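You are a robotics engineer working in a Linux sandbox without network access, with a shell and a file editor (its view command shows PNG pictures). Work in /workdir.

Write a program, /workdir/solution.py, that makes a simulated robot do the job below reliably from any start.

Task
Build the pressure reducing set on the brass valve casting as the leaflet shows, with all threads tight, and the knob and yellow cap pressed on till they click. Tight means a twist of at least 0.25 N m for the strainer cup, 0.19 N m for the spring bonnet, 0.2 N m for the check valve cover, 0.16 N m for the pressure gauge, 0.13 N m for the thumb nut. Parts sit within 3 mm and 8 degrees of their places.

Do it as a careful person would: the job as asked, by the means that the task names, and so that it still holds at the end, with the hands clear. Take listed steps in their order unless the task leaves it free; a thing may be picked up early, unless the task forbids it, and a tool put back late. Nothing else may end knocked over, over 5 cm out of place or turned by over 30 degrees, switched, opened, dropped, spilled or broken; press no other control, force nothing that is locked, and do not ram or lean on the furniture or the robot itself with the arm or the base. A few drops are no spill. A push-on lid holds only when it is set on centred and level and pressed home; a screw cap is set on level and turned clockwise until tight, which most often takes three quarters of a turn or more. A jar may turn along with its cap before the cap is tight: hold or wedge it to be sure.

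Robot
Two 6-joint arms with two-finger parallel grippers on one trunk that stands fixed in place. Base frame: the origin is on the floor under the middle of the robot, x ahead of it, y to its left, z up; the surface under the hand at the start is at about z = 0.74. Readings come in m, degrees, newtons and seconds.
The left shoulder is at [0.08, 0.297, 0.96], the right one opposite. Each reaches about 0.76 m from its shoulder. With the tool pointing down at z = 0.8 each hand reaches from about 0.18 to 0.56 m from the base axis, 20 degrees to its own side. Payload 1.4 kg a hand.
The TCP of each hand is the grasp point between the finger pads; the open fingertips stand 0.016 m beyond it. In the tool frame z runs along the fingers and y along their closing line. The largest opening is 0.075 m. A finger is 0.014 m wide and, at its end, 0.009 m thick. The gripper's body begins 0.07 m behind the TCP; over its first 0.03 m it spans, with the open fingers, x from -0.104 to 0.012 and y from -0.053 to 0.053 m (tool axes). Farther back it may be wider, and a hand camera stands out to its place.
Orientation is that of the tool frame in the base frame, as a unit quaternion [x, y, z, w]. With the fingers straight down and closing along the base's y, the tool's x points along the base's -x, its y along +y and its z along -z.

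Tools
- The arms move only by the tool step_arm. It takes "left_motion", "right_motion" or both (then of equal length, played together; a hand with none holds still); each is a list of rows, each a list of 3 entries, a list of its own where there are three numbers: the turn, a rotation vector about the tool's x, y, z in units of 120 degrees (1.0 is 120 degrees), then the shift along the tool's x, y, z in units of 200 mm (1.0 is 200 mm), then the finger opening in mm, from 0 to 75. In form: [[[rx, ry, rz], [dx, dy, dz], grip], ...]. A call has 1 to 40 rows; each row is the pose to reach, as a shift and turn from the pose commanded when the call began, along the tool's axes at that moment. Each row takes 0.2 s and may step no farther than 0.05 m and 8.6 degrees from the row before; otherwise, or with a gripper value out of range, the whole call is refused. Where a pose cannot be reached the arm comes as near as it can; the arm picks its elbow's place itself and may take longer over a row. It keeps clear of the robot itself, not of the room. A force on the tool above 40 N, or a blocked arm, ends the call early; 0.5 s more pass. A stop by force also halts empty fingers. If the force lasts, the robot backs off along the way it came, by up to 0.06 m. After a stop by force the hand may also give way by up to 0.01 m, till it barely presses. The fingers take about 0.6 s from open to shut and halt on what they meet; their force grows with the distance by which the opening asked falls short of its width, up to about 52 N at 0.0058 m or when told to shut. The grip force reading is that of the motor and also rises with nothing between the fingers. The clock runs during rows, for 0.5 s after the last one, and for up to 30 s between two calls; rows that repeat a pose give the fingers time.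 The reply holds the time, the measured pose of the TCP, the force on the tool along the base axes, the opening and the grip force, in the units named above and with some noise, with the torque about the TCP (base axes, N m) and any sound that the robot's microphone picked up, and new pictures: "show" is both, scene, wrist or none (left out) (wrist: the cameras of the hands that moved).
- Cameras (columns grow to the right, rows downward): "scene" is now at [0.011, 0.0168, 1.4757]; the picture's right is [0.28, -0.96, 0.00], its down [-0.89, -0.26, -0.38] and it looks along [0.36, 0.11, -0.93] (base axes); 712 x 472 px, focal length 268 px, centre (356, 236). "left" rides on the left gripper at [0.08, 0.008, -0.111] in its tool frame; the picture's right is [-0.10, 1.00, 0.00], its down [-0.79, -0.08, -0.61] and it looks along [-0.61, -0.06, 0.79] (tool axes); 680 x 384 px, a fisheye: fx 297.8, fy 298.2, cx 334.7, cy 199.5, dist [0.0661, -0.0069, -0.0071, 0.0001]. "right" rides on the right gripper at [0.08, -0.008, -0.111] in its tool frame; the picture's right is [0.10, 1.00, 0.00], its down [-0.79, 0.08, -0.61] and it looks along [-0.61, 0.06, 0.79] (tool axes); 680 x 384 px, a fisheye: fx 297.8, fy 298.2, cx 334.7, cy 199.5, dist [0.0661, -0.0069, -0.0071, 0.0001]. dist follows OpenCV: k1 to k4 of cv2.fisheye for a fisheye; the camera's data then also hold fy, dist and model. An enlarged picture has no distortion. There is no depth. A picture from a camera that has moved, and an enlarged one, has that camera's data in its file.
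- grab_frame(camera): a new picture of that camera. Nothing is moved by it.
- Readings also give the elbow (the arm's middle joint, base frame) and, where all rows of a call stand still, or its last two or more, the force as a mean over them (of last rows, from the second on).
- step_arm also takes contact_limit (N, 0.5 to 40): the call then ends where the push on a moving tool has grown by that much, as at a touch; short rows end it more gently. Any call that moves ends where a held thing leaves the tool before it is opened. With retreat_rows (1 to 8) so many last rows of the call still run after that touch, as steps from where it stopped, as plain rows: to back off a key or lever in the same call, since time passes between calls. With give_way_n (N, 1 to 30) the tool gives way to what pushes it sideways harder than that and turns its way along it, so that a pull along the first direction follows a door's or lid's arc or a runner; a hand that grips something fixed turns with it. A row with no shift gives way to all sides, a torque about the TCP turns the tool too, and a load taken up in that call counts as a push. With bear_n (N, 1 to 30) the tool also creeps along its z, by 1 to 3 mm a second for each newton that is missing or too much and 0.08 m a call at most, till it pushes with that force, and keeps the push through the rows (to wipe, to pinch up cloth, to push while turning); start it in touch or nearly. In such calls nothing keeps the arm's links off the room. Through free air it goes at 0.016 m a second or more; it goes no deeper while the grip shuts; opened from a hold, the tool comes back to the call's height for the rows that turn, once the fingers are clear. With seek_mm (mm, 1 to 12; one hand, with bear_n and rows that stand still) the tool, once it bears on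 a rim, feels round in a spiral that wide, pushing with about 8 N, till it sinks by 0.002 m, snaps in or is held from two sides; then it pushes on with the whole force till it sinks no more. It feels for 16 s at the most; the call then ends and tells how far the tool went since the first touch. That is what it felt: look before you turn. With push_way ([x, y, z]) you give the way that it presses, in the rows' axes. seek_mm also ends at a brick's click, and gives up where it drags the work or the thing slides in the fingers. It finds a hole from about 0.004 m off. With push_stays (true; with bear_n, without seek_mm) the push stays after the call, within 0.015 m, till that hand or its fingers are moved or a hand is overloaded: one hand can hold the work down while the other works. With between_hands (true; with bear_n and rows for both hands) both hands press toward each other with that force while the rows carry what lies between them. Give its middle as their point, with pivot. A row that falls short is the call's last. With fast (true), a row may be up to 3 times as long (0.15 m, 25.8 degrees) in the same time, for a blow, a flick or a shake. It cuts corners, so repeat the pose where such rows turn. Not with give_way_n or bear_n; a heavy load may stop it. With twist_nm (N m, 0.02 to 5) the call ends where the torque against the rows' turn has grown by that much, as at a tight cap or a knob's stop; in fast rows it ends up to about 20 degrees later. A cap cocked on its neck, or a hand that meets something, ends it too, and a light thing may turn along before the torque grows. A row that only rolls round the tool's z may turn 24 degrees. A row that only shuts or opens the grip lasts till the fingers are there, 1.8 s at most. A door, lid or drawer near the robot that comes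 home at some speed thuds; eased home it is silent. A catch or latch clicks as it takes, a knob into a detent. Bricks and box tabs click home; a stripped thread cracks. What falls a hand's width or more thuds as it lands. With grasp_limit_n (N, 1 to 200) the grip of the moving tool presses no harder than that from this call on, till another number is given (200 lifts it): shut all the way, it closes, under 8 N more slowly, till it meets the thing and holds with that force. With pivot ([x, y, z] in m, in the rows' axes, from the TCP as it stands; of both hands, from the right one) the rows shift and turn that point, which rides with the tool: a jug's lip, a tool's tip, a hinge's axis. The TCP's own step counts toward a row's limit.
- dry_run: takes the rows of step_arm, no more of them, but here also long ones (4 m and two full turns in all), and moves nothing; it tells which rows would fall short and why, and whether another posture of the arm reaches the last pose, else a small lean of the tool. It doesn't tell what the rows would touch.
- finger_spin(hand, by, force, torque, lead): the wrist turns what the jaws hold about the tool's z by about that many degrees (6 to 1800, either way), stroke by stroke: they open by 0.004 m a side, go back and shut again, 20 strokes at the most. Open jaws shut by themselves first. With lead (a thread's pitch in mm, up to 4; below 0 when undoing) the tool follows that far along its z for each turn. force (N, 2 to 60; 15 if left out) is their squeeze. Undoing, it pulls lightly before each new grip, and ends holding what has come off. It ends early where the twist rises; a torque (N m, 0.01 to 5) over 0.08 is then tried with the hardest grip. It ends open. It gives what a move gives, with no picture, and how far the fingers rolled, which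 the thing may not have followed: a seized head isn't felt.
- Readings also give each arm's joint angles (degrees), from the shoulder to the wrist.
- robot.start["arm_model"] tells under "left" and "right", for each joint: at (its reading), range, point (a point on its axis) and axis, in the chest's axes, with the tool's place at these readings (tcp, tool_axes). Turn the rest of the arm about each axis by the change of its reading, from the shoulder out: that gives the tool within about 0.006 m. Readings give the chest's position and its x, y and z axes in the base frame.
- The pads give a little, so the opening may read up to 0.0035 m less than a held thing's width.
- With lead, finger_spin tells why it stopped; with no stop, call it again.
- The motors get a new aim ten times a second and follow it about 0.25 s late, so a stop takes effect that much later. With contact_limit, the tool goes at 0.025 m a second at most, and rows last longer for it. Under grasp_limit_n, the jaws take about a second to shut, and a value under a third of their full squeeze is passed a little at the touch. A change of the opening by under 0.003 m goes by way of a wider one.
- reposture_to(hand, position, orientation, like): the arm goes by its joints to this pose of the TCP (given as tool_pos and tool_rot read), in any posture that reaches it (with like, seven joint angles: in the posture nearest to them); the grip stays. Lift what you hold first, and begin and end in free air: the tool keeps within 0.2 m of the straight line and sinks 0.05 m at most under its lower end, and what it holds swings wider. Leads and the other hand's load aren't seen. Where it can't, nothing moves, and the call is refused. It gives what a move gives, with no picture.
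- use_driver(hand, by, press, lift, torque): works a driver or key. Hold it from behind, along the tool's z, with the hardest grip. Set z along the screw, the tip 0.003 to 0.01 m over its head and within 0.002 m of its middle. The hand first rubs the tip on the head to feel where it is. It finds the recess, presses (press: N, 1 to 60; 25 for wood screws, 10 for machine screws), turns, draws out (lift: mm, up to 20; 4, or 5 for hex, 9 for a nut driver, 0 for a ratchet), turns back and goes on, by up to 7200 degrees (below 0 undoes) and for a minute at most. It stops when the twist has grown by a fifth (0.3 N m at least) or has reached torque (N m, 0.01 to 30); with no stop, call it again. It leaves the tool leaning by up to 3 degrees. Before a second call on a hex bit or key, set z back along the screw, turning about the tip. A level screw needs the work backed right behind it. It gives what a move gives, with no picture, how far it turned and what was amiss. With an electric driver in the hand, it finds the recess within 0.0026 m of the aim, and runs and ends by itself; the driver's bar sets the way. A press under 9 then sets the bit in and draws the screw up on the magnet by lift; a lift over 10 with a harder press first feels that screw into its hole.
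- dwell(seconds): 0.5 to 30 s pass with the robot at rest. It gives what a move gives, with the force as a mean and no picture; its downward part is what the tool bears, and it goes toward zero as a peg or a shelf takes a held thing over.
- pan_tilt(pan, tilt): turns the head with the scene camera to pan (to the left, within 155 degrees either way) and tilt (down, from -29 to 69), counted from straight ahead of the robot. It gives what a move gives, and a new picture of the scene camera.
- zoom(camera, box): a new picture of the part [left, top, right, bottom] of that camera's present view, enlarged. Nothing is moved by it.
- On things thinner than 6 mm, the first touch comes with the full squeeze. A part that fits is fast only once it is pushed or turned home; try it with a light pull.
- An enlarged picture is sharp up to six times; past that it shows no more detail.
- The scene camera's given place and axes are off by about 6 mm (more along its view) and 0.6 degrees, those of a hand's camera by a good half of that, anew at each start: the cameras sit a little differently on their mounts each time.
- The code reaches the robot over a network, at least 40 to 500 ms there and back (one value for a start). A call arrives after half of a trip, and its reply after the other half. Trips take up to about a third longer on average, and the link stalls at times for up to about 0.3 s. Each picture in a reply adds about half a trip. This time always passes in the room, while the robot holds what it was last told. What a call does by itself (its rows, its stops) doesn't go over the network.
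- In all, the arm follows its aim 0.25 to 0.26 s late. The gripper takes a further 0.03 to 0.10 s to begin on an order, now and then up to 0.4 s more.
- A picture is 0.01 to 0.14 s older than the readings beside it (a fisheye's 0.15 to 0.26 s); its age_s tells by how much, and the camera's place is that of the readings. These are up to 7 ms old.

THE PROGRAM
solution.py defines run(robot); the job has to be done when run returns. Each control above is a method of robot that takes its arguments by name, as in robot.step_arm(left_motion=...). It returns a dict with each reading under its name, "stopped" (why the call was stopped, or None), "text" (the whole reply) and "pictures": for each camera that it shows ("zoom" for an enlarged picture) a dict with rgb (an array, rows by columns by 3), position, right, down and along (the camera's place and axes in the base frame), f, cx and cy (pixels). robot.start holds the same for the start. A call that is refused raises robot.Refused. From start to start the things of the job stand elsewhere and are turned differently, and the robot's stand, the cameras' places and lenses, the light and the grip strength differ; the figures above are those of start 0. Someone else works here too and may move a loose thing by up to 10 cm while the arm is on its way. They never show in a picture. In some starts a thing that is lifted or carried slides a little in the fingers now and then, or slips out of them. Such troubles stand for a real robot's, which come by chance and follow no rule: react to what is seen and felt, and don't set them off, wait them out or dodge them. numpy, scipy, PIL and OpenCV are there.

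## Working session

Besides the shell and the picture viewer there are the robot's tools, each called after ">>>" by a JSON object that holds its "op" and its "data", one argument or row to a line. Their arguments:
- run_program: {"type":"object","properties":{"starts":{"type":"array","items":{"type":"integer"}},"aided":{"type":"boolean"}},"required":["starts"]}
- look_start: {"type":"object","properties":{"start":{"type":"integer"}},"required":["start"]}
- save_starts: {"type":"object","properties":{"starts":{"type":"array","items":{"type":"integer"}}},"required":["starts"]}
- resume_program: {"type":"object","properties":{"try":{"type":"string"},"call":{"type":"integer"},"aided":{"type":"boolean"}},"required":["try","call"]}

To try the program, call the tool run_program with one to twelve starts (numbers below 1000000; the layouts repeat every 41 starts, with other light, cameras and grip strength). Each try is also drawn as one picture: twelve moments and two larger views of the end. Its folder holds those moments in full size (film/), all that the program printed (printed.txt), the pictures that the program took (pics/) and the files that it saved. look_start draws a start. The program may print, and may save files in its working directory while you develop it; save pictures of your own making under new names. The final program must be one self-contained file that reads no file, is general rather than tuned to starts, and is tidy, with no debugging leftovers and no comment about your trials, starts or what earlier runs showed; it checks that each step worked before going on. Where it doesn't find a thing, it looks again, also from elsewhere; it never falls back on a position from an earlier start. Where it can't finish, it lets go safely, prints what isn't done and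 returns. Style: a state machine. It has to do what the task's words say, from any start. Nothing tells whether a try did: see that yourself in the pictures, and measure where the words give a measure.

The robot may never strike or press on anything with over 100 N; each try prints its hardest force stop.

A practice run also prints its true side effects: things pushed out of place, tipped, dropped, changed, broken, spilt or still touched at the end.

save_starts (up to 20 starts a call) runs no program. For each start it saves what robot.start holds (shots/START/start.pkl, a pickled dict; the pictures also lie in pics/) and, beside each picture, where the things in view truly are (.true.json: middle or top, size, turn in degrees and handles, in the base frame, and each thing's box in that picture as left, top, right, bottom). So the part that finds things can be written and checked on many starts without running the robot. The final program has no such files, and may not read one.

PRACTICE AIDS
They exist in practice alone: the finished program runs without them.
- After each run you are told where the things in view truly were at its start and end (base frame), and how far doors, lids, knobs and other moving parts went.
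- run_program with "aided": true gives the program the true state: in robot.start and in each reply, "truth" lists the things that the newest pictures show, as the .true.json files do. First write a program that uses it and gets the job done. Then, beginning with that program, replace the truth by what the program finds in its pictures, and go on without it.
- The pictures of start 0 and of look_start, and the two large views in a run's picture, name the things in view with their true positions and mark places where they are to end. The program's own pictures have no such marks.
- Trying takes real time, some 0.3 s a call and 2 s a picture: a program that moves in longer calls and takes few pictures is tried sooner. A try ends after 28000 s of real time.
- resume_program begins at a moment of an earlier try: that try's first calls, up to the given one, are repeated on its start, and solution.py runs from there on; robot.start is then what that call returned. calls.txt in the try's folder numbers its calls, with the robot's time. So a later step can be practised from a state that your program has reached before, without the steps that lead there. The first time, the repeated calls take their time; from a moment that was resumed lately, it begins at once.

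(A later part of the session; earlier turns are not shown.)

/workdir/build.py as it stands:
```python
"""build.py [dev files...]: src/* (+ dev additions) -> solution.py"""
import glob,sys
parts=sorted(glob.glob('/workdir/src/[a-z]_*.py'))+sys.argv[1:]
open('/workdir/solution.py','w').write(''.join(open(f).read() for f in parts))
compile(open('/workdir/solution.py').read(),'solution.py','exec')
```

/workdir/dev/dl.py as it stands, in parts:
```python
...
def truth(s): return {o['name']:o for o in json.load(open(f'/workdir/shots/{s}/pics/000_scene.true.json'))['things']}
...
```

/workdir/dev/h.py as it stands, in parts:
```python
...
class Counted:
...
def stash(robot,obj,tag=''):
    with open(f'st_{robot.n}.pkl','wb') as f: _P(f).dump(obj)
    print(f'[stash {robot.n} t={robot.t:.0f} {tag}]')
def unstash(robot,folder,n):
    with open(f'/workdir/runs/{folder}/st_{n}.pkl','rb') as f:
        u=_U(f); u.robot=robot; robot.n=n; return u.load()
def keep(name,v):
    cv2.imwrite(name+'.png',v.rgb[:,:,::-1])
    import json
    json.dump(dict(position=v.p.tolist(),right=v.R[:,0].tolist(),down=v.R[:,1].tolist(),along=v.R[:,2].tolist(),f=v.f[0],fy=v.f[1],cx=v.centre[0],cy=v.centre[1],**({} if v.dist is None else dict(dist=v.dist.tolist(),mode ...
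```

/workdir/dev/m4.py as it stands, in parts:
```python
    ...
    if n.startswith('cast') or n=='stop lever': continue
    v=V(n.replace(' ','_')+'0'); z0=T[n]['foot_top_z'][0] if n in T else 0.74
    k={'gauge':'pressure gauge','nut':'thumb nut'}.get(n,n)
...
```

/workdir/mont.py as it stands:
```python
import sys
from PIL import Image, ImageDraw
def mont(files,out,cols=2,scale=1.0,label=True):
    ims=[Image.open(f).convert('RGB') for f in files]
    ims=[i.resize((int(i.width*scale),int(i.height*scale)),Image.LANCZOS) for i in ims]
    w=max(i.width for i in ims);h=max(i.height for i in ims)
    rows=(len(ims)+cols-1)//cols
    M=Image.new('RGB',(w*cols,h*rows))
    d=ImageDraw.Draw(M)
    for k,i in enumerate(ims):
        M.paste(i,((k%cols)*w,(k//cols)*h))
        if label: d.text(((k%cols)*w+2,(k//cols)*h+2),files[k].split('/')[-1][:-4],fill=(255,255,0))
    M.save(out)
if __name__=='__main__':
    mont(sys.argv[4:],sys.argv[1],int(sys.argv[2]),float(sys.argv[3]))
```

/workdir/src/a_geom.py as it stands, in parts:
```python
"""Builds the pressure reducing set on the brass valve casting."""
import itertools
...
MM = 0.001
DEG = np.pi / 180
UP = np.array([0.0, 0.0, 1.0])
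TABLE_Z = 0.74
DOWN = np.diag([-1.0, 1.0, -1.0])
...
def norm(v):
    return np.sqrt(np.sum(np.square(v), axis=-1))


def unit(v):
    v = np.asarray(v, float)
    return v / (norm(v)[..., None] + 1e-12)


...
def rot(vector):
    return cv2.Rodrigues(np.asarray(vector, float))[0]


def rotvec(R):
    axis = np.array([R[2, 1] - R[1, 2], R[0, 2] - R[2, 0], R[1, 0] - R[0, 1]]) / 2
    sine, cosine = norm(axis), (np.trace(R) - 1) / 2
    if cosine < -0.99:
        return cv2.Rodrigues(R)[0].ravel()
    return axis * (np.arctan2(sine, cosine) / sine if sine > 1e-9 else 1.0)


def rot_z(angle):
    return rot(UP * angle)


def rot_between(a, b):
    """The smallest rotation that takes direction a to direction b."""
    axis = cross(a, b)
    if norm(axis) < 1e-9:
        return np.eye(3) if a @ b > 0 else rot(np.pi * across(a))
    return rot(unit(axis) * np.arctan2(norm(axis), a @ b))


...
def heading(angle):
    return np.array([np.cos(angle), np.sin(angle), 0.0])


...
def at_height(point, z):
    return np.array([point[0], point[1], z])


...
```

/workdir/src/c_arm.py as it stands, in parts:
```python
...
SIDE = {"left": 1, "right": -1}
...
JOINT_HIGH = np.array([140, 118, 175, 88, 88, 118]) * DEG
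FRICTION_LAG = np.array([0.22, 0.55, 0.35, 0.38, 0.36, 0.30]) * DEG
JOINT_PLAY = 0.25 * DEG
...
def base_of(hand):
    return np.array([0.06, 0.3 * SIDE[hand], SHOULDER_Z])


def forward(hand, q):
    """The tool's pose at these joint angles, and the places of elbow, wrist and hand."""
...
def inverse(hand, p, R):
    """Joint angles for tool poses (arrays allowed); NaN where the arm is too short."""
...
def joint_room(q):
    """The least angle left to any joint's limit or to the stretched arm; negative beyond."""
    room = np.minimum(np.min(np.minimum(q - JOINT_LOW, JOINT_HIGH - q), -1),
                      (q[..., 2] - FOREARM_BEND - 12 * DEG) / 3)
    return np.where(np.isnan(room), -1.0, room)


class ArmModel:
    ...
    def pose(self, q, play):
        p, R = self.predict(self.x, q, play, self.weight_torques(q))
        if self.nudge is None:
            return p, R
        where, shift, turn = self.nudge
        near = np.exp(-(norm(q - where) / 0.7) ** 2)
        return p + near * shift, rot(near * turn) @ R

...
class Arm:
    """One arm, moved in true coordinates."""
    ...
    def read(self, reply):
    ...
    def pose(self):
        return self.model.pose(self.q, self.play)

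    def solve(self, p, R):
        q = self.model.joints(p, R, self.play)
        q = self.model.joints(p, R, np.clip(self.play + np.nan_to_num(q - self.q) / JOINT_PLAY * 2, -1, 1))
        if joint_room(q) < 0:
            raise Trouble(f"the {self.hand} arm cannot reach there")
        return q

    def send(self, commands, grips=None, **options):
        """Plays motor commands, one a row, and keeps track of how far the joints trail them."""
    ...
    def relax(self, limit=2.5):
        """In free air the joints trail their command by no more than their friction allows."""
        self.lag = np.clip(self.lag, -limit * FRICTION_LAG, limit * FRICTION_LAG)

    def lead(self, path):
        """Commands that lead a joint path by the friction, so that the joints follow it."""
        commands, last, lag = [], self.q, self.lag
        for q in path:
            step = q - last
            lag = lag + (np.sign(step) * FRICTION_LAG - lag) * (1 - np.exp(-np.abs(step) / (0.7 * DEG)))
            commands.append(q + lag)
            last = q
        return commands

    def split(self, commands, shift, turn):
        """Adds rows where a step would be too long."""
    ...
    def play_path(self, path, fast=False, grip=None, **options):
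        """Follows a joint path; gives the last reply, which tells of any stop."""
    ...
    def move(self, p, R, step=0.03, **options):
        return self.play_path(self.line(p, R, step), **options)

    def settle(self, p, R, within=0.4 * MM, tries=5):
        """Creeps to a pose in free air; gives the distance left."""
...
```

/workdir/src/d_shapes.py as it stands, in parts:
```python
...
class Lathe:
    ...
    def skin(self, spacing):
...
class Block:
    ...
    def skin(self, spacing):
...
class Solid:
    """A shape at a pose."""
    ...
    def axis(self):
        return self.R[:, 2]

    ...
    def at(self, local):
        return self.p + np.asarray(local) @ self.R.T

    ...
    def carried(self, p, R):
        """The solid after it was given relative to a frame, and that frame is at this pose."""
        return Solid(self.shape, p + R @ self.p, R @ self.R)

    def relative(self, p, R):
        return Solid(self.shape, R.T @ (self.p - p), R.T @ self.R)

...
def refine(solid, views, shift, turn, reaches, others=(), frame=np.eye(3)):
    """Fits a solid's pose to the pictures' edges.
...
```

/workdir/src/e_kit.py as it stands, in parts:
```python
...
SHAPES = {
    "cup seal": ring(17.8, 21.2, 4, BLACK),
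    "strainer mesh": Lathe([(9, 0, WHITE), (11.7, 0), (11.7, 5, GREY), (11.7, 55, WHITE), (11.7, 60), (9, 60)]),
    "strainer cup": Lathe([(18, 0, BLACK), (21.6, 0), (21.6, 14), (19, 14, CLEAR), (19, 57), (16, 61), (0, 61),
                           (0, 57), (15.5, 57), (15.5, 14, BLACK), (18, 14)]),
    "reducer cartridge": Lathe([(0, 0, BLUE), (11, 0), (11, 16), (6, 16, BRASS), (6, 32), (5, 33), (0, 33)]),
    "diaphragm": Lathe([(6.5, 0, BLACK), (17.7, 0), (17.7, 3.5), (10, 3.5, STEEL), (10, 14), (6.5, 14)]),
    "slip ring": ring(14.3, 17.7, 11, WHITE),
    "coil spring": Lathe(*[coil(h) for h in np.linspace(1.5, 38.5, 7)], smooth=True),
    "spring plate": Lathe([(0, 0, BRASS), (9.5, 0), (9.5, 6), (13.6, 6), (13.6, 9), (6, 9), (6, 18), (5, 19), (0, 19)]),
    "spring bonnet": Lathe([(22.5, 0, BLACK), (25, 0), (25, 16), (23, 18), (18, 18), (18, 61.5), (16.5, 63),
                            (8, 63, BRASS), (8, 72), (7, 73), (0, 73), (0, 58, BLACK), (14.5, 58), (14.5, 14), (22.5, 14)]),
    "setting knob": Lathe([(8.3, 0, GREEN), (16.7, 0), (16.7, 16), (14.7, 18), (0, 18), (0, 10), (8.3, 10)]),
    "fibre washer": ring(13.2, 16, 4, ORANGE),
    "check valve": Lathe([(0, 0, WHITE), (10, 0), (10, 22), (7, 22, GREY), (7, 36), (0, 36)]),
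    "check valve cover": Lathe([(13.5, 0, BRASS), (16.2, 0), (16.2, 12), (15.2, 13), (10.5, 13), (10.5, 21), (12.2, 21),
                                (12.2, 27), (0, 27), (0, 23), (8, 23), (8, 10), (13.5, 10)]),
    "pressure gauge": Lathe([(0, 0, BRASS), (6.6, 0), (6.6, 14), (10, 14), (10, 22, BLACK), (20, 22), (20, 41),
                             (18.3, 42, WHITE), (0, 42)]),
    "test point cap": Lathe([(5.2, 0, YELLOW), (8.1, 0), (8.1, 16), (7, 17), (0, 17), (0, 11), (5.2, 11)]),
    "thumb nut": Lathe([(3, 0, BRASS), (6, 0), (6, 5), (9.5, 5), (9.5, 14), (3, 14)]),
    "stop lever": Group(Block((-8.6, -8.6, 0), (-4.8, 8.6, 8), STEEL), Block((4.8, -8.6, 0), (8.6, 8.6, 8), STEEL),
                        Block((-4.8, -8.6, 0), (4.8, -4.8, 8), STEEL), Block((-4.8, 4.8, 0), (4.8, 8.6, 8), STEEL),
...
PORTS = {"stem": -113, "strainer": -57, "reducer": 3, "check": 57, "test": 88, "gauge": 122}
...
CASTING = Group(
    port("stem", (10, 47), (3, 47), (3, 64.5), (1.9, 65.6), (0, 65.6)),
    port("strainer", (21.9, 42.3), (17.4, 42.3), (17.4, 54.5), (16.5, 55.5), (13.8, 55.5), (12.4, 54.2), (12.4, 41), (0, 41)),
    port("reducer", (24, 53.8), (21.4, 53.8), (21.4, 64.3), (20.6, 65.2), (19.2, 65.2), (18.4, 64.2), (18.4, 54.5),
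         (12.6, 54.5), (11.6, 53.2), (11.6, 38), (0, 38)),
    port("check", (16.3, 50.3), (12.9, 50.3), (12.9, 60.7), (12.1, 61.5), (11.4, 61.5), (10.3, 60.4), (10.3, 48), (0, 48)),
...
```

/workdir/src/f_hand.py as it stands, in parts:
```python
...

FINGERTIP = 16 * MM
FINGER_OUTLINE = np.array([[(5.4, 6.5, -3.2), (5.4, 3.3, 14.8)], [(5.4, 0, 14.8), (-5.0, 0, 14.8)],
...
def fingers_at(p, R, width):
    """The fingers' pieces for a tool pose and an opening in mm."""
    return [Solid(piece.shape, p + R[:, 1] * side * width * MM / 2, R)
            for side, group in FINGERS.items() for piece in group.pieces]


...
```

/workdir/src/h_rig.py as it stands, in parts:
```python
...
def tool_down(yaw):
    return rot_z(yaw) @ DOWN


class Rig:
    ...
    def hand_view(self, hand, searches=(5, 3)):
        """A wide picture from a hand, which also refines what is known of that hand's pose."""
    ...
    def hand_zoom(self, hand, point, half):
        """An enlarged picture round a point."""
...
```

View /workdir/tmp/fric.png

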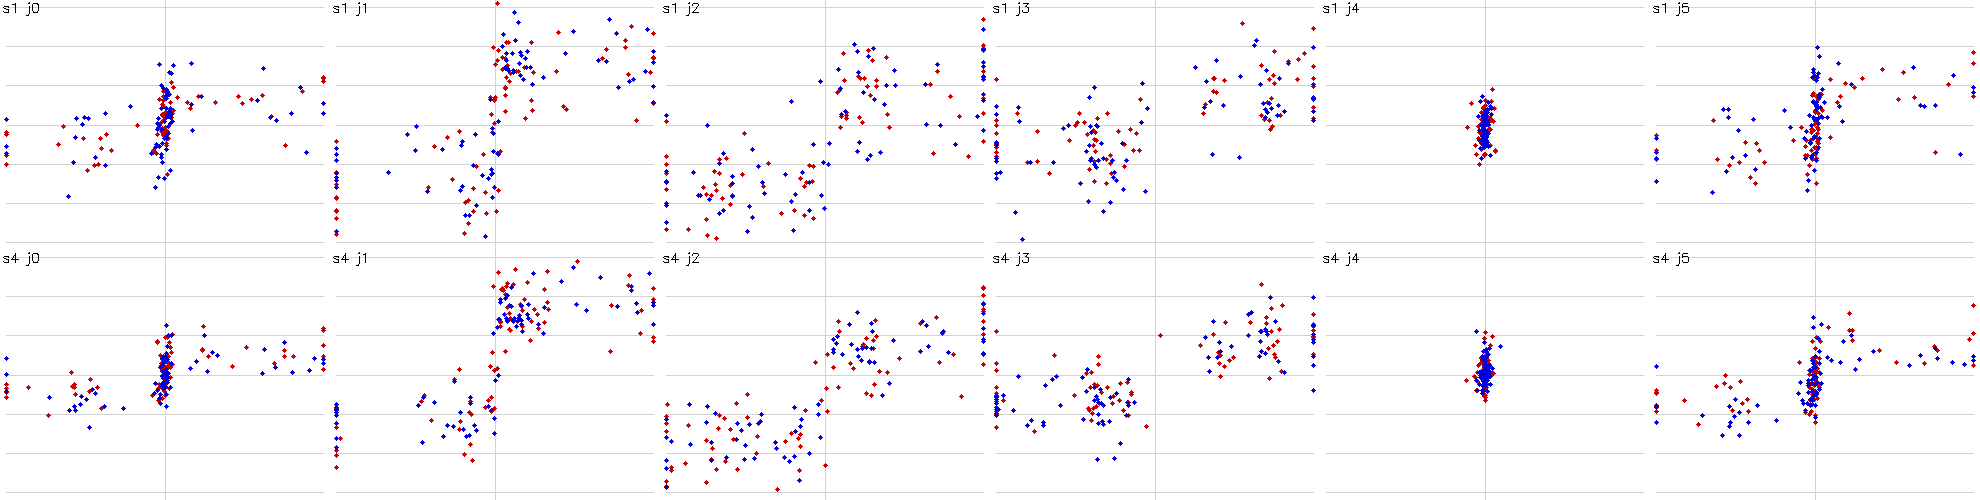

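```bash
cd /workdir && python3 - <<'EOF'
s=open('src/c_arm.py').read()
s=s.replace("FRICTION_LAG = np.array([0.22, 0.55, 0.35, 0.38, 0.36, 0.30]) * DEG","FRICTION_LAG = np.array([0.25, 0.78, 0.60, 0.40, 0.36, 0.38]) * DEG\nWEIGHT_LAG = np.array([0, 0.08, -0.2, 0.1, 0, 0]) * DEG")
s=s.replace('''        for q in path:
            step = q - last
            lag = lag + (np.sign(step) * FRICTION_LAG - lag) * (1 - np.exp(-np.abs(step) / (0.7 * DEG)))
''','''        softness = (0.25 + 0.9 * np.exp(-norm(path[-1] - self.q) / (1.5 * DEG))) * DEG
        for q in path:
            step = q - last
            lag = lag + (WEIGHT_LAG + np.sign(step) * FRICTION_LAG - lag) * (1 - np.exp(-np.abs(step) / softness))
''')
open('src/c_arm.py','w').write(s)
EOF
sed -i 's/^FINGERTIP = 16 \* MM/FINGERTIP = 16.5 * MM/' src/f_hand.py
cat > dev/x_asm.py <<'EOF'
K={ # port, seat, mouth, release, tip, width
'cup seal':('strainer',42.3,55.5,45,0.3,42.4),'strainer mesh':('strainer',41,55.5,41,38,23.4),'strainer cup':('strainer',46,55.5,46,36,38),
'reducer cartridge':('reducer',38,54.5,42,20,12),'diaphragm':('reducer',54.5,71,61,5,20),'slip ring':('reducer',58,65.2,61,4.5,35.4),
'coil spring':('reducer',58,69,58,22,26.4),'spring plate':('reducer',92,98,92,9.8,12),'spring bonnet':('reducer',54,65.2,54,40,36),
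'setting knob':('reducer',117,127,117,3,33.4),'fibre washer':('check',50.3,61.5,53,0.3,32),'check valve':('check',48,61.5,48,23,14),
'check valve cover':('check',54,61.5,54,3,32.4),'pressure gauge':('gauge',40,51.5,40,24,40),'test point cap':('test',45.1,55.4,45.1,4,16.2),
'stop lever':('stem',47,65.6,47,2,17.2),'thumb nut':('stem',55,65.6,55,4,19)}
class W: pass
def top_of(s): return s.skin(4*MM)[0][:,2].max()
def travel(w,arm,p,R,below=0.0,grip=None):
    p0,R0=arm.pose; d=unit(at_height(p-p0,0)); L=norm((p-p0)[:2]); z=0.78
    for s in [w.casting]+list(w.parts.values()):
        m=s.middle; t=np.clip((m-p0)@d,0,L)
        if norm((p0+t*d-m)[:2])<s.size+0.07: z=max(z,top_of(s))
    z+=FINGERTIP+below+0.025; path=[]
    def add(X,RR):
        for k in range(8):
            try: path.append(arm.solve(X-k*0.015*unit(at_height(X-base_of(arm.hand),0)),RR)); return
            except Trouble: pass
    if p0[2]<z-0.01:
        for h in np.linspace(p0[2],z,4)[1:]: add(at_height(p0,h),R0)
    add(at_height(p,max(z,p[2])),R)
    arm.play_path(path,fast=True,grip=grip)
    if z>p[2]+0.002: arm.move(p,R)
def pick(w,hand,name,yaw,force=20):
    rig=w.rig; arm=rig.arms[hand]; so=w.parts[name]; tip,width=K[name][4:6]; R=tool_down(yaw)
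    def grasp(so):
        x=30*MM if name=='stop lever' else 0
        return so.at([x,0,tip*MM])+UP*FINGERTIP+(UP*0.001 if tip<1 and so.p[2]<0.757 else 0)
    travel(w,arm,at_height(grasp(so),top_of(so)+FINGERTIP+0.03),R,grip=min(75,width+24))
    _,ok=rig.hand_view(hand); v=rig.hand_zoom(hand,so.middle,so.size+0.012)
    new,share=refine(so,[v],[.004,.004,.0002],[0,0,0.05*(name=='stop lever')],[5,3,2,1,.6],fingers_at(*arm.pose,arm.width))
    keep(f'pick_{hand}_{name}'.replace(' ','_'),v); G=grasp(new)
    arm.move(at_height(G,max(G[2]+0.008,top_of(so)+FINGERTIP-0.008)),R); arm.move(G+UP*0.003,R,step=0.01); arm.settle(G+UP*0.0005,R,0.9*MM,3); e=(arm.pose[0]-G)*1000
    arm.send([arm.q+arm.lag],[0],grasp_limit_n=force); w0=arm.width
    del w.parts[name]; held=new.relative(*arm.pose)
    arm.move(G+UP*0.03,R,step=0.015)
    print(f'pick {hand} {name} mat {ok} moved',(new.p-so.p)*1000,f'share {share:.2f} err',e,'width',w0,arm.width,'gf',arm.reply[hand+'_grasp_force'])
    return held
def look_held(w,hand,name,held,v=None):
    arm=w.rig.arms[hand]; p,R=arm.pose; so=held.carried(p,R)
    if v is None: v=w.rig.hand_zoom(hand,so.middle,so.size+0.008)
    held=Solid(held.shape,held.p-[0,held.at([30*MM*(name=='stop lever'),0,K[name][4]*MM+.004])[1],0],held.R)
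    new,share=refine(held.carried(p,R),[v],[.002,.0004,.002],[0.02,0.06,0.02*(name=='stop lever')],[3,2,1,.6,.4],fingers_at(p,R,arm.width),R)
    keep(f'held_{hand}_{name}'.replace(' ','_'),v); h=new.relative(p,R); w.log.append((f'held_{hand}_{name}'.replace(' ','_'),name,new.p,new.R,p,R,arm.width))
    print(f'  held {name}',h.p*1000,'was',held.p*1000,'axis',h.axis/DEG,f'share {share:.2f}'); return h
def put(w,hand,name,held,X,yaw):
    arm=w.rig.arms[hand]; R=tool_down(yaw); G=X-R@held.p
    travel(w,arm,G+UP*0.03,R,below=max(0,held.p[2]-FINGERTIP)); w.rig.hand_view(hand); held=look_held(w,hand,name,held); G=X-R@held.p
    arm.move(G+UP*0.006,R); r=arm.move(G-UP*0.006,R,step=0.004,contact_limit=5); arm.lag=np.zeros(6); e=(arm.pose[0]-G)*1000
    so=held.carried(*arm.pose); arm.send([arm.q],[min(75,K[name][5]+14)])
    w.parts[name]=Solid(so.shape,at_height(so.p,X[2]),rot_between(so.axis,UP)@so.R)
    arm.move(at_height(G,top_of(w.parts[name])+FINGERTIP+0.015),R,step=0.015); print('  put',e,bool(r['stopped']))
def relay(w,name,yaw=0):
    held=pick(w,'left',name,yaw); put(w,'left',name,held,np.array([0.28,-0.03,TABLE_Z]),yaw if name=='stop lever' else -30*DEG)
    travel(w,w.rig.arms['left'],np.array([0.3,0.3,0.92]),tool_down(0))
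def port_at(w,name,z): return w.casting.at([PORTS[K[name][0]]*MM,0,z*MM])
def align(w,name,held,yaw,above=0):
    rig=w.rig; arm=rig.arms['right']; R=tool_down(yaw); mouth=K[name][2]; z=max(mouth,above)
    travel(w,arm,port_at(w,name,z+14)-R@held.p,R,below=max(0,held.p[2]-FINGERTIP)); rig.hand_view('right'); held=look_held(w,'right',name,held)
    p,Rn=arm.pose; v=rig.hand_zoom('right',port_at(w,name,mouth),0.07); keep('port_'+name.replace(' ','_'),v)
    others=fingers_at(p,Rn,arm.width)+[held.carried(p,Rn)]+[w.parts[n] for n in w.done]
    new,share=refine(w.casting,[v],[.003,.003,.0002],[0,0,.01],[3,2,1,.6,.4],others); old=port_at(w,name,mouth)
    for n in w.done: w.parts[n]=w.parts[n].relative(w.casting.p,w.casting.R).carried(new.p,new.R)
    w.casting=new; R=rot_between(R@held.axis,UP)@R
    G=lambda z:port_at(w,name,z)-R@held.p
    arm.move(G(z+7),R); arm.settle(G(z+3),R,0.6*MM,4)
    print('  port moved',(port_at(w,name,mouth)-old)*1000,f'share {share:.2f} settle',(arm.pose[0]-G(z+3))*1000)
    return held,R,G
def state(w,name,held,tag,r=None):
    arm=w.rig.arms['right']; so=held.carried(*arm.pose); d=(so.p-port_at(w,name,0))*1000
    print(f'  {tag}',d,'tilt',so.axis[:2]/DEG,'F',arm.force,'Tz',arm.torque[2],'w',arm.width,(r['stopped'] or '')[:60] if r else '')
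def tail(r): print('   >>',r['text'].split('head pan')[-1].split('\n',1)[-1][:500].replace('\n',' | '))
def report(w,robot,name):
    arm=w.rig.arms['right']; v=w.rig.hand_zoom('right',port_at(w,name,K[name][1]+10),0.04); keep('done_'+name.replace(' ','_'),v)
    t=robot.truth.get(name); c=robot.truth.get('valve casting')
    if t and c: print('  TRUE',(np.array(t['centre'])-c['centre']-PORTS[K[name][0]]*MM*heading(86.3*DEG))[:2]*1000,(np.array(t['foot_top_z'])-.74)*1000,'tilt',t['tilt'],'yaw',t['yaw'],'casting',c['centre'],c['yaw'])
def leave(w,robot,name,held,z=None):
    arm=w.rig.arms['right']; arm.send([arm.q+arm.lag],[min(75,K[name][5]+8)]); p,R=arm.pose; arm.relax()
    so=held.carried(p,R); w.parts[name]=Solid(so.shape,port_at(w,name,z or K[name][1]),rot_between(so.axis,UP)@so.R); w.done.append(name)
    arm.move(p+UP*0.05,R,step=0.012); report(w,robot,name)
def insert(w,robot,name,yaw,above=0,pickyaw=0,force=20,release=True):
    held=pick(w,'right',name,pickyaw,force); arm=w.rig.arms['right']; held,R,G=align(w,name,held,yaw,above)
    if above: arm.move(G(K[name][2]+7),R,step=0.006,contact_limit=8); arm.settle(G(K[name][2]+3),R,0.6*MM,3); state(w,name,held,'lower')
    r=arm.move(G(K[name][3]-1),R,step=0.003,contact_limit=6); state(w,name,held,'down',r)
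    if r['stopped']: arm.lag=np.zeros(6)
    if r['stopped'] and (held.carried(*arm.pose).p[2]-.74)*1000>K[name][2]-2.5 and release:
        r=arm.send([arm.q]*3,bear_n=4,seek_mm=3); state(w,name,held,'seek',r); tail(r); arm.lag=np.zeros(6)
    if release: leave(w,robot,name,held)
    return held
def setup(robot):
    rig,T,off,tiles=unstash(robot,'012_start1',38); w=W(); w.rig=rig; w.done=[]; w.log=[]
    w.parts={n:Solid(SHAPES[n],at_height(np.array(o['centre'])+off,o['foot_top_z'][0])) for n,o in T.items() if n in SHAPES}
    w.parts['stop lever']=Solid(SHAPES['stop lever'],w.parts['stop lever'].p-[0,.024,0],rot_z(90*DEG))
    w.parts['pressure gauge']=Solid(SHAPES['pressure gauge'],np.array([.353,-.078,.74])+off); w.parts['thumb nut']=Solid(SHAPES['thumb nut'],np.array([.561,-.086,.74])+off)
    c=Solid(CASTING,at_height(np.array(T['valve casting']['centre'])+off,.74),rot_z(86*DEG))
    w.casting,share=refine(c,tiles,[.003,.003,1e-4],[0,0,.02],[3,2,1,.6]); print('casting',(w.casting.p-c.p)*1000,share)
    return w
EOF
cat > dev/x_r.py <<'EOF'
def run(robot):
    robot=Counted(robot); w=setup(robot); Rr=w.rig.arms['right']
    away=lambda:travel(w,Rr,np.array([0.36,-0.3,0.92]),tool_down(0))
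    away()
    for n in ('cup seal','strainer mesh'):
        relay(w,n); insert(w,robot,n,0); stash(robot,w,n)
    relay(w,'strainer cup',-20*DEG); held=insert(w,robot,'strainer cup',-40*DEG,above=103,release=False); stash(robot,(w,held),'cup on')
    r=robot.finger_spin(hand='right',by=720,force=15,torque=0.3,lead=1.5); Rr.read(r); Rr.lag=np.zeros(6); tail(r); state(w,'strainer cup',held,'spun',r); report(w,robot,'strainer cup')
EOF
python3 build.py dev/h.py dev/x_asm.py dev/x_r.py
```

```text
(no output)
```

>>> {"op": "resume_program", "data": {
  "try": "012_start1",
  "call": 38,
  "aided": true
}}

```text
start 1: the program crashed; ended at 94 s after 49 calls; force stops 0; side effects: none; picture: runs/014_start1/film.png
truly, at the start (base frame, m): valve casting middle [0.465, -0.198, 0.773], turned 86.0 degrees; strainer mesh middle [0.552, 0.32, 0.794], turned -90.0 degrees; cup seal middle [0.414, 0.32, 0.766], turned -90.0 degrees; reducer cartridge middle [0.48, 0.389, 0.757], turned 51.0 degrees; diaphragm middle [0.414, 0.25, 0.771], turned -90.0 degrees; slip ring middle [0.372, 0.4, 0.745], turned -157.0 degrees; coil spring middle [0.339, 0.325, 0.774], turned -102.0 degrees; spring plate middle [0.363, 0.013, 0.763], turned -54.0 degrees; check valve middle [0.387, 0.182, 0.772], turned -28.0 degrees; fibre washer middle [0.414, 0.11, 0.766], turned -90.0 degrees; stop lever middle [0.35, 0.224, 0.766], turned -90.0 degrees; strainer cup middle [0.541, 0.098, 0.785], turned 9.0 degrees; spring bonnet middle [0.58, 0.261, 0.791], turned 46.0 degrees; setting knob middle [0.538, 0.394, 0.749], turned 76.0 degrees; check valve cover middle [0.352, -0.162, 0.753], turned 94.0 degrees; test point cap middle [0.3, 0.236, 0.748], turned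 105.0 degrees
truly, at the end (base frame, m): valve casting middle [0.465, -0.198, 0.773], turned 86.0 degrees; strainer mesh middle [0.552, 0.32, 0.794], turned -90.0 degrees; cup seal middle [0.462, -0.256, 0.791], turned -118.0 degrees; reducer cartridge middle [0.48, 0.389, 0.757], turned 51.0 degrees; diaphragm middle [0.414, 0.25, 0.771], turned -90.0 degrees; slip ring middle [0.372, 0.4, 0.745], turned -157.0 degrees; coil spring middle [0.339, 0.325, 0.774], turned -102.0 degrees; spring plate middle [0.363, 0.013, 0.763], turned -54.0 degrees; check valve middle [0.387, 0.182, 0.772], turned -28.0 degrees; fibre washer middle [0.414, 0.11, 0.766], turned -90.0 degrees; stop lever middle [0.35, 0.224, 0.766], turned -90.0 degrees; strainer cup middle [0.541, 0.098, 0.785], turned 9.0 degrees; spring bonnet middle [0.58, 0.261, 0.791], turned 46.0 degrees; setting knob middle [0.538, 0.394, 0.749], turned 76.0 degrees; check valve cover middle [0.352, -0.162, 0.753], turned 94.0 degrees; test point cap middle [0.3, 0.236, 0.748], turned 105.0 degrees
casting [ 0.64 -0.23 -0.03] 0.5651240830277929
pick left cup seal mat True moved [-0.94  0.27  0.01] share 0.72 err [2.73 0.31 2.22] width 41.7 41.7 gf 16.6
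  held cup seal [ 3.31  0.18 15.77] was [ 1.86  0.02 17.25] axis [  0.37   0.04 -57.29] share 0.63
  put [-1.88  3.33  1.02] True
pick right cup seal mat True moved [-0.55 -0.53  0.09] share 0.81 err [1.63 1.29 0.45] width 42.0 42.0 gf 16.4
  held cup seal [ 2.95 -0.09 16.41] was [ 1.77 -0.   18.  ] axis [  0.5    0.3  -57.29] share 0.65
  port moved [ 0.62 -0.07 -0.21] share 0.50 settle [ 1.13 -0.36 -3.48]
  down [ 0.19 -0.29 50.74] tilt [0.52 0.12] F [-0.7  0.1  1.1] Tz -0.01 w 42.099999999999994 stopped in row 4 (right hand): the force on the tool changed
  TRUE [ 0.68 -1.12] [41. 62.] tilt 17 yaw -118.0 casting [0.465, -0.198, 0.773] 86.0
[stash 84 t=91 cup seal]
Traceback (most recent call last):
  File "solution.py", line 1283, in run
    relay(w,n); insert(w,robot,n,0); stash(robot,w,n)
    ~~~~~^^^^^
  File "solution.py", line 1234, in relay
    held=pick(w,'left',name,yaw); put(w,'left',name,held,np.array([0.28,-0.03,TABLE_Z]),yaw if name=='stop lever' else -30*DEG)
  File "solution.py", line 1213, in pick
    arm.move(at_height(G,max(G[2]+0.008,top_of(so)+FINGERTIP-0.008)),R); arm.move(G+UP*0.003,R,step=0.01); arm.settle(G+UP*0.0005,R,0.9*MM,3); e=(arm.pose[0]-G)*1000
    ~~~~~~~~^^^^^^^^^^^^^^^^^^^^^^^^^^^^^^^^^^^^^^^^^^^^^^^^^^^^^^^^^^^
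  File "solution.py", line 692, in move
    return self.play_path(self.line(p, R, step), **options)
                          ~~~~~~~~~^^^^^^^^^^^^
  File "solution.py", line 689, in line
    return [self.solve(p0 + (p - p0) * k / count, rot(turn * k / count) @ R0) for k in range(1, count + 1)]
            ~~~~~~~~~~^^^^^^^^^^^^^^^^^^^^^^^^^^^^^^^^^^^^^^^^^^^^^^^^^^^^^^^
  File "solution.py", line 621, in solve
    raise Trouble(f"the {self.hand} arm cannot reach there")
<run_path>.Trouble: the left arm cannot reach there
```

```bash
cd /workdir/runs/014_start1 && python3 ../../mont.py ../../tmp/m.png 3 0.75 pick_left_cup_seal.png held_left_cup_seal.png pick_right_cup_seal.png held_right_cup_seal.png port_cup_seal.png done_cup_seal.png; tail -12 calls.txt
```

```text
76 82.8 s step_arm
77 83.8 s step_arm
78 84.6 s step_arm
79 85.4 s step_arm
80 86.2 s step_arm
81 88.2 s step_arm
82 89.4 s step_arm
83 91.0 s step_arm
84 91.2 s zoom
85 93.1 s step_arm
86 93.2 s grab_frame
87 93.6 s zoom
```

View /workdir/tmp/m.png

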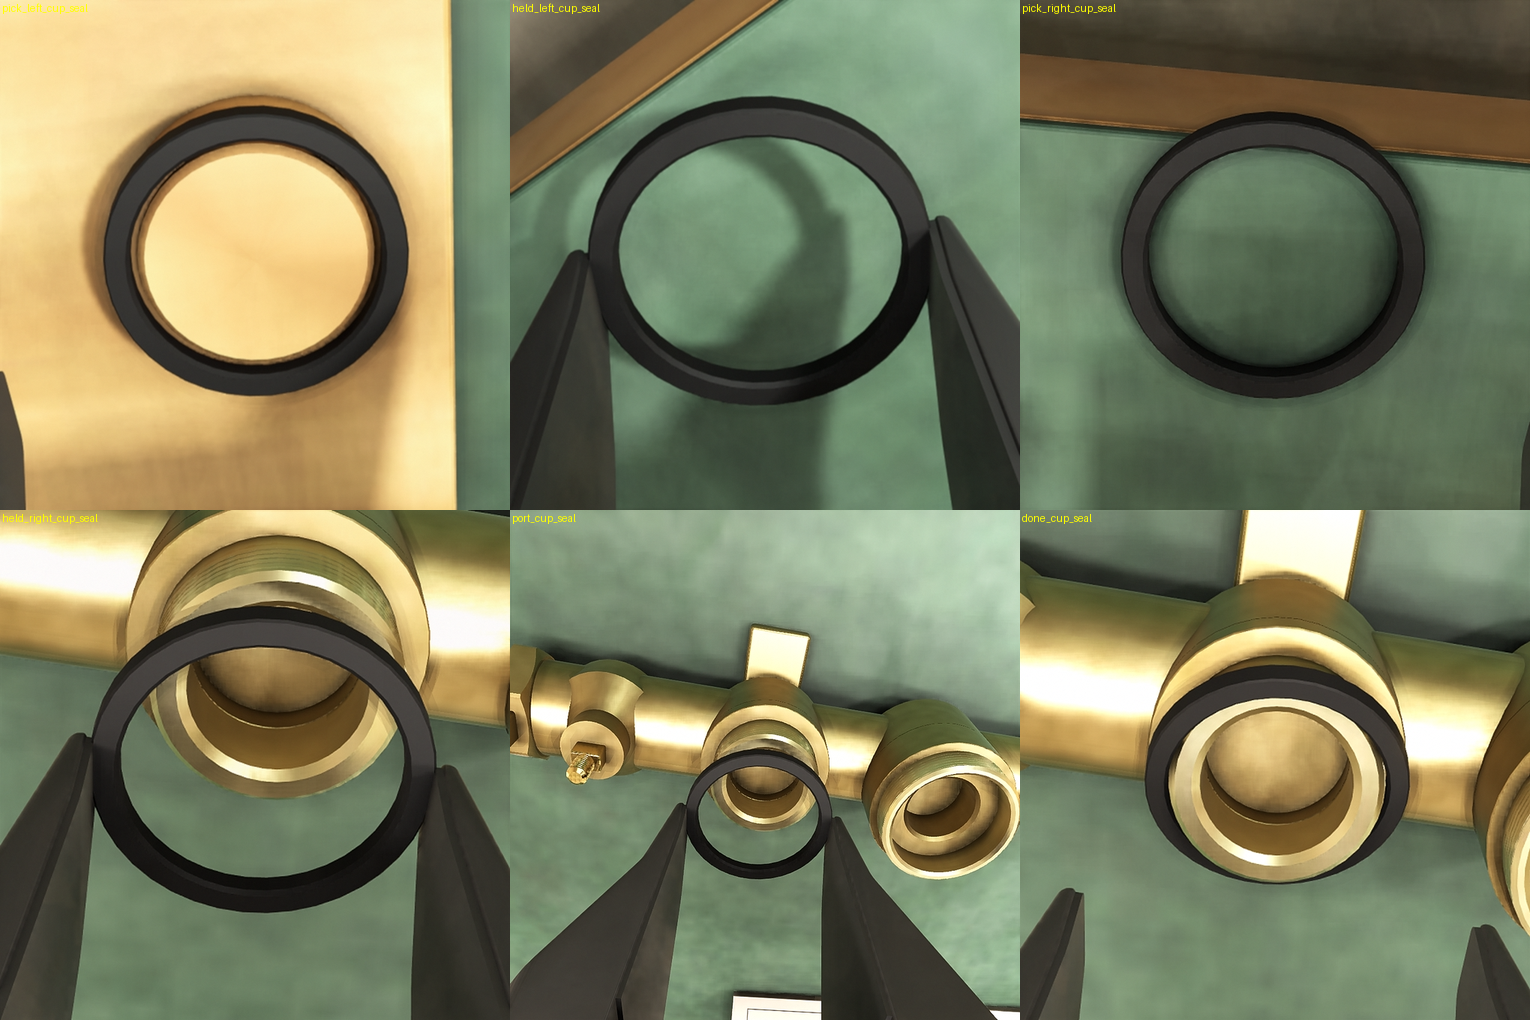

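```bash
cd /workdir && cat > dev/x_dry.py <<'EOF'
def run(robot):
    robot=Counted(robot); L=[]; rng=np.random.default_rng(0); shown=0
    for hand in ('left','right'):
        arm=Arm(robot,hand); s=SIDE[hand]; other='left' if hand=='right' else 'right'
        Arm(robot,other).play_path([inverse(other,np.array([0.1,-0.6*s,1.0]),tool_down(-60*DEG*s))],fast=True) if hand=='left' else a0.play_path([inverse(other,np.array([0.1,-0.6*s,1.0]),tool_down(-60*DEG*s))],fast=True)
        if hand=='right': arm=Arm(robot,hand); arm.read(robot.last); arm.lag=np.zeros(6)
        arm.play_path([inverse(hand,np.array([0.36,0.25*s,0.95]),tool_down(0))],fast=True); a0=arm
        p0,R0,_=forward(hand,arm.q+arm.lag); n=0
        while n<220:
            p=np.array([rng.uniform(.1,.36),s*rng.uniform(-.1,.55),rng.uniform(.76,.95)]); R=rot_z(rng.uniform(-3.2,3.2))@rot([0,rng.choice([0,0,rng.uniform(-.8,.8)]),0])@DOWN
            q=inverse(hand,p,R)
            if joint_room(q)<(-8*DEG if n%4==0 else 1*DEG): continue
            n+=1; rows=[]
            for k in range(1,7):
                pp,RR,_=forward(hand,arm.q+(q-arm.q)*k/6); rows.append([(rotvec(R0.T@RR)/(120*DEG)).tolist(),(R0.T@(pp-p0)/0.2).tolist(),75])
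            try: r=robot.dry_run(**{hand+'_motion':rows})
            except Exception as e: r={'text':'REFUSED '+str(e)}
            L.append((hand,p,R,q,r['text']))
            if n<5 and hand=='left': print(list(r),r['text'][:500])
    pickle.dump(L,open('L.pkl','wb')); print(robot.n,robot.t)
EOF
python3 build.py dev/h.py dev/x_dry.py
```

```text
(no output)
```

>>> {"op": "run_program", "data": {
  "starts": [1]
}}

```text
start 1: the program ran to its end; ended at 59 s after 444 calls; force stops 0; side effects: none; picture: runs/015_start1/film.png
truly, at the start (base frame, m): valve casting middle [0.465, -0.198, 0.773], turned 86.0 degrees; strainer mesh middle [0.552, 0.32, 0.794], turned -90.0 degrees; cup seal middle [0.414, 0.32, 0.766], turned -90.0 degrees; reducer cartridge middle [0.48, 0.389, 0.757], turned 51.0 degrees; diaphragm middle [0.414, 0.25, 0.771], turned -90.0 degrees; slip ring middle [0.372, 0.4, 0.745], turned -157.0 degrees; coil spring middle [0.339, 0.325, 0.774], turned -102.0 degrees; spring plate middle [0.363, 0.013, 0.763], turned -54.0 degrees; check valve middle [0.387, 0.182, 0.772], turned -28.0 degrees; fibre washer middle [0.414, 0.11, 0.766], turned -90.0 degrees; stop lever middle [0.35, 0.224, 0.766], turned -90.0 degrees; strainer cup middle [0.541, 0.098, 0.785], turned 9.0 degrees; spring bonnet middle [0.58, 0.261, 0.791], turned 46.0 degrees; setting knob middle [0.538, 0.394, 0.749], turned 76.0 degrees; check valve cover middle [0.352, -0.162, 0.753], turned 94.0 degrees; test point cap middle [0.3, 0.236, 0.748], turned 105.0 degrees
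truly, at the end (base frame, m): valve casting middle [0.465, -0.198, 0.773], turned 86.0 degrees; strainer mesh middle [0.552, 0.32, 0.794], turned -90.0 degrees; cup seal middle [0.414, 0.32, 0.766], turned -90.0 degrees; reducer cartridge middle [0.48, 0.389, 0.757], turned 51.0 degrees; diaphragm middle [0.414, 0.25, 0.771], turned -90.0 degrees; slip ring middle [0.372, 0.4, 0.745], turned -157.0 degrees; coil spring middle [0.339, 0.325, 0.774], turned -102.0 degrees; spring plate middle [0.363, 0.013, 0.763], turned -54.0 degrees; check valve middle [0.387, 0.182, 0.772], turned -28.0 degrees; fibre washer middle [0.414, 0.11, 0.766], turned -90.0 degrees; stop lever middle [0.35, 0.224, 0.766], turned -90.0 degrees; strainer cup middle [0.541, 0.098, 0.785], turned 9.0 degrees; spring bonnet middle [0.58, 0.261, 0.791], turned 46.0 degrees; setting knob middle [0.538, 0.394, 0.749], turned 76.0 degrees; check valve cover middle [0.352, -0.162, 0.753], turned 94.0 degrees; test point cap middle [0.3, 0.236, 0.748], turned 105.0 degrees
['stopped', 'text', 'left hand would fall short', 'pictures'] left hand would fall short: row 6 (row 6: joint 6 at its end (1 is at the shoulder); short by 0.01 m and 6.0 degrees; no clear posture reaches the last pose from here)
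['stopped', 'text', 'left hand would fall short', 'pictures'] left hand would fall short: row 6 (row 6: the arm would meet the robot's body; short by 0.009 m and 8.0 degrees; no clear posture reaches the last pose from here; it does with the tool turned by [-12.0, 5.0, -7.0] degrees about the base axes)
['stopped', 'text', 'left hand would fall short', 'pictures'] left hand would fall short: row 6 (row 6: the arm would meet the robot's body; short by 0.025 m and 6.0 degrees; no clear posture reaches the last pose from here; it does with the tool turned by [-15.0, 2.0, 0.0] degrees about the base axes)
['stopped', 'text', 'every row is in reach', 'pictures'] every row is in reach
444 33.9
```

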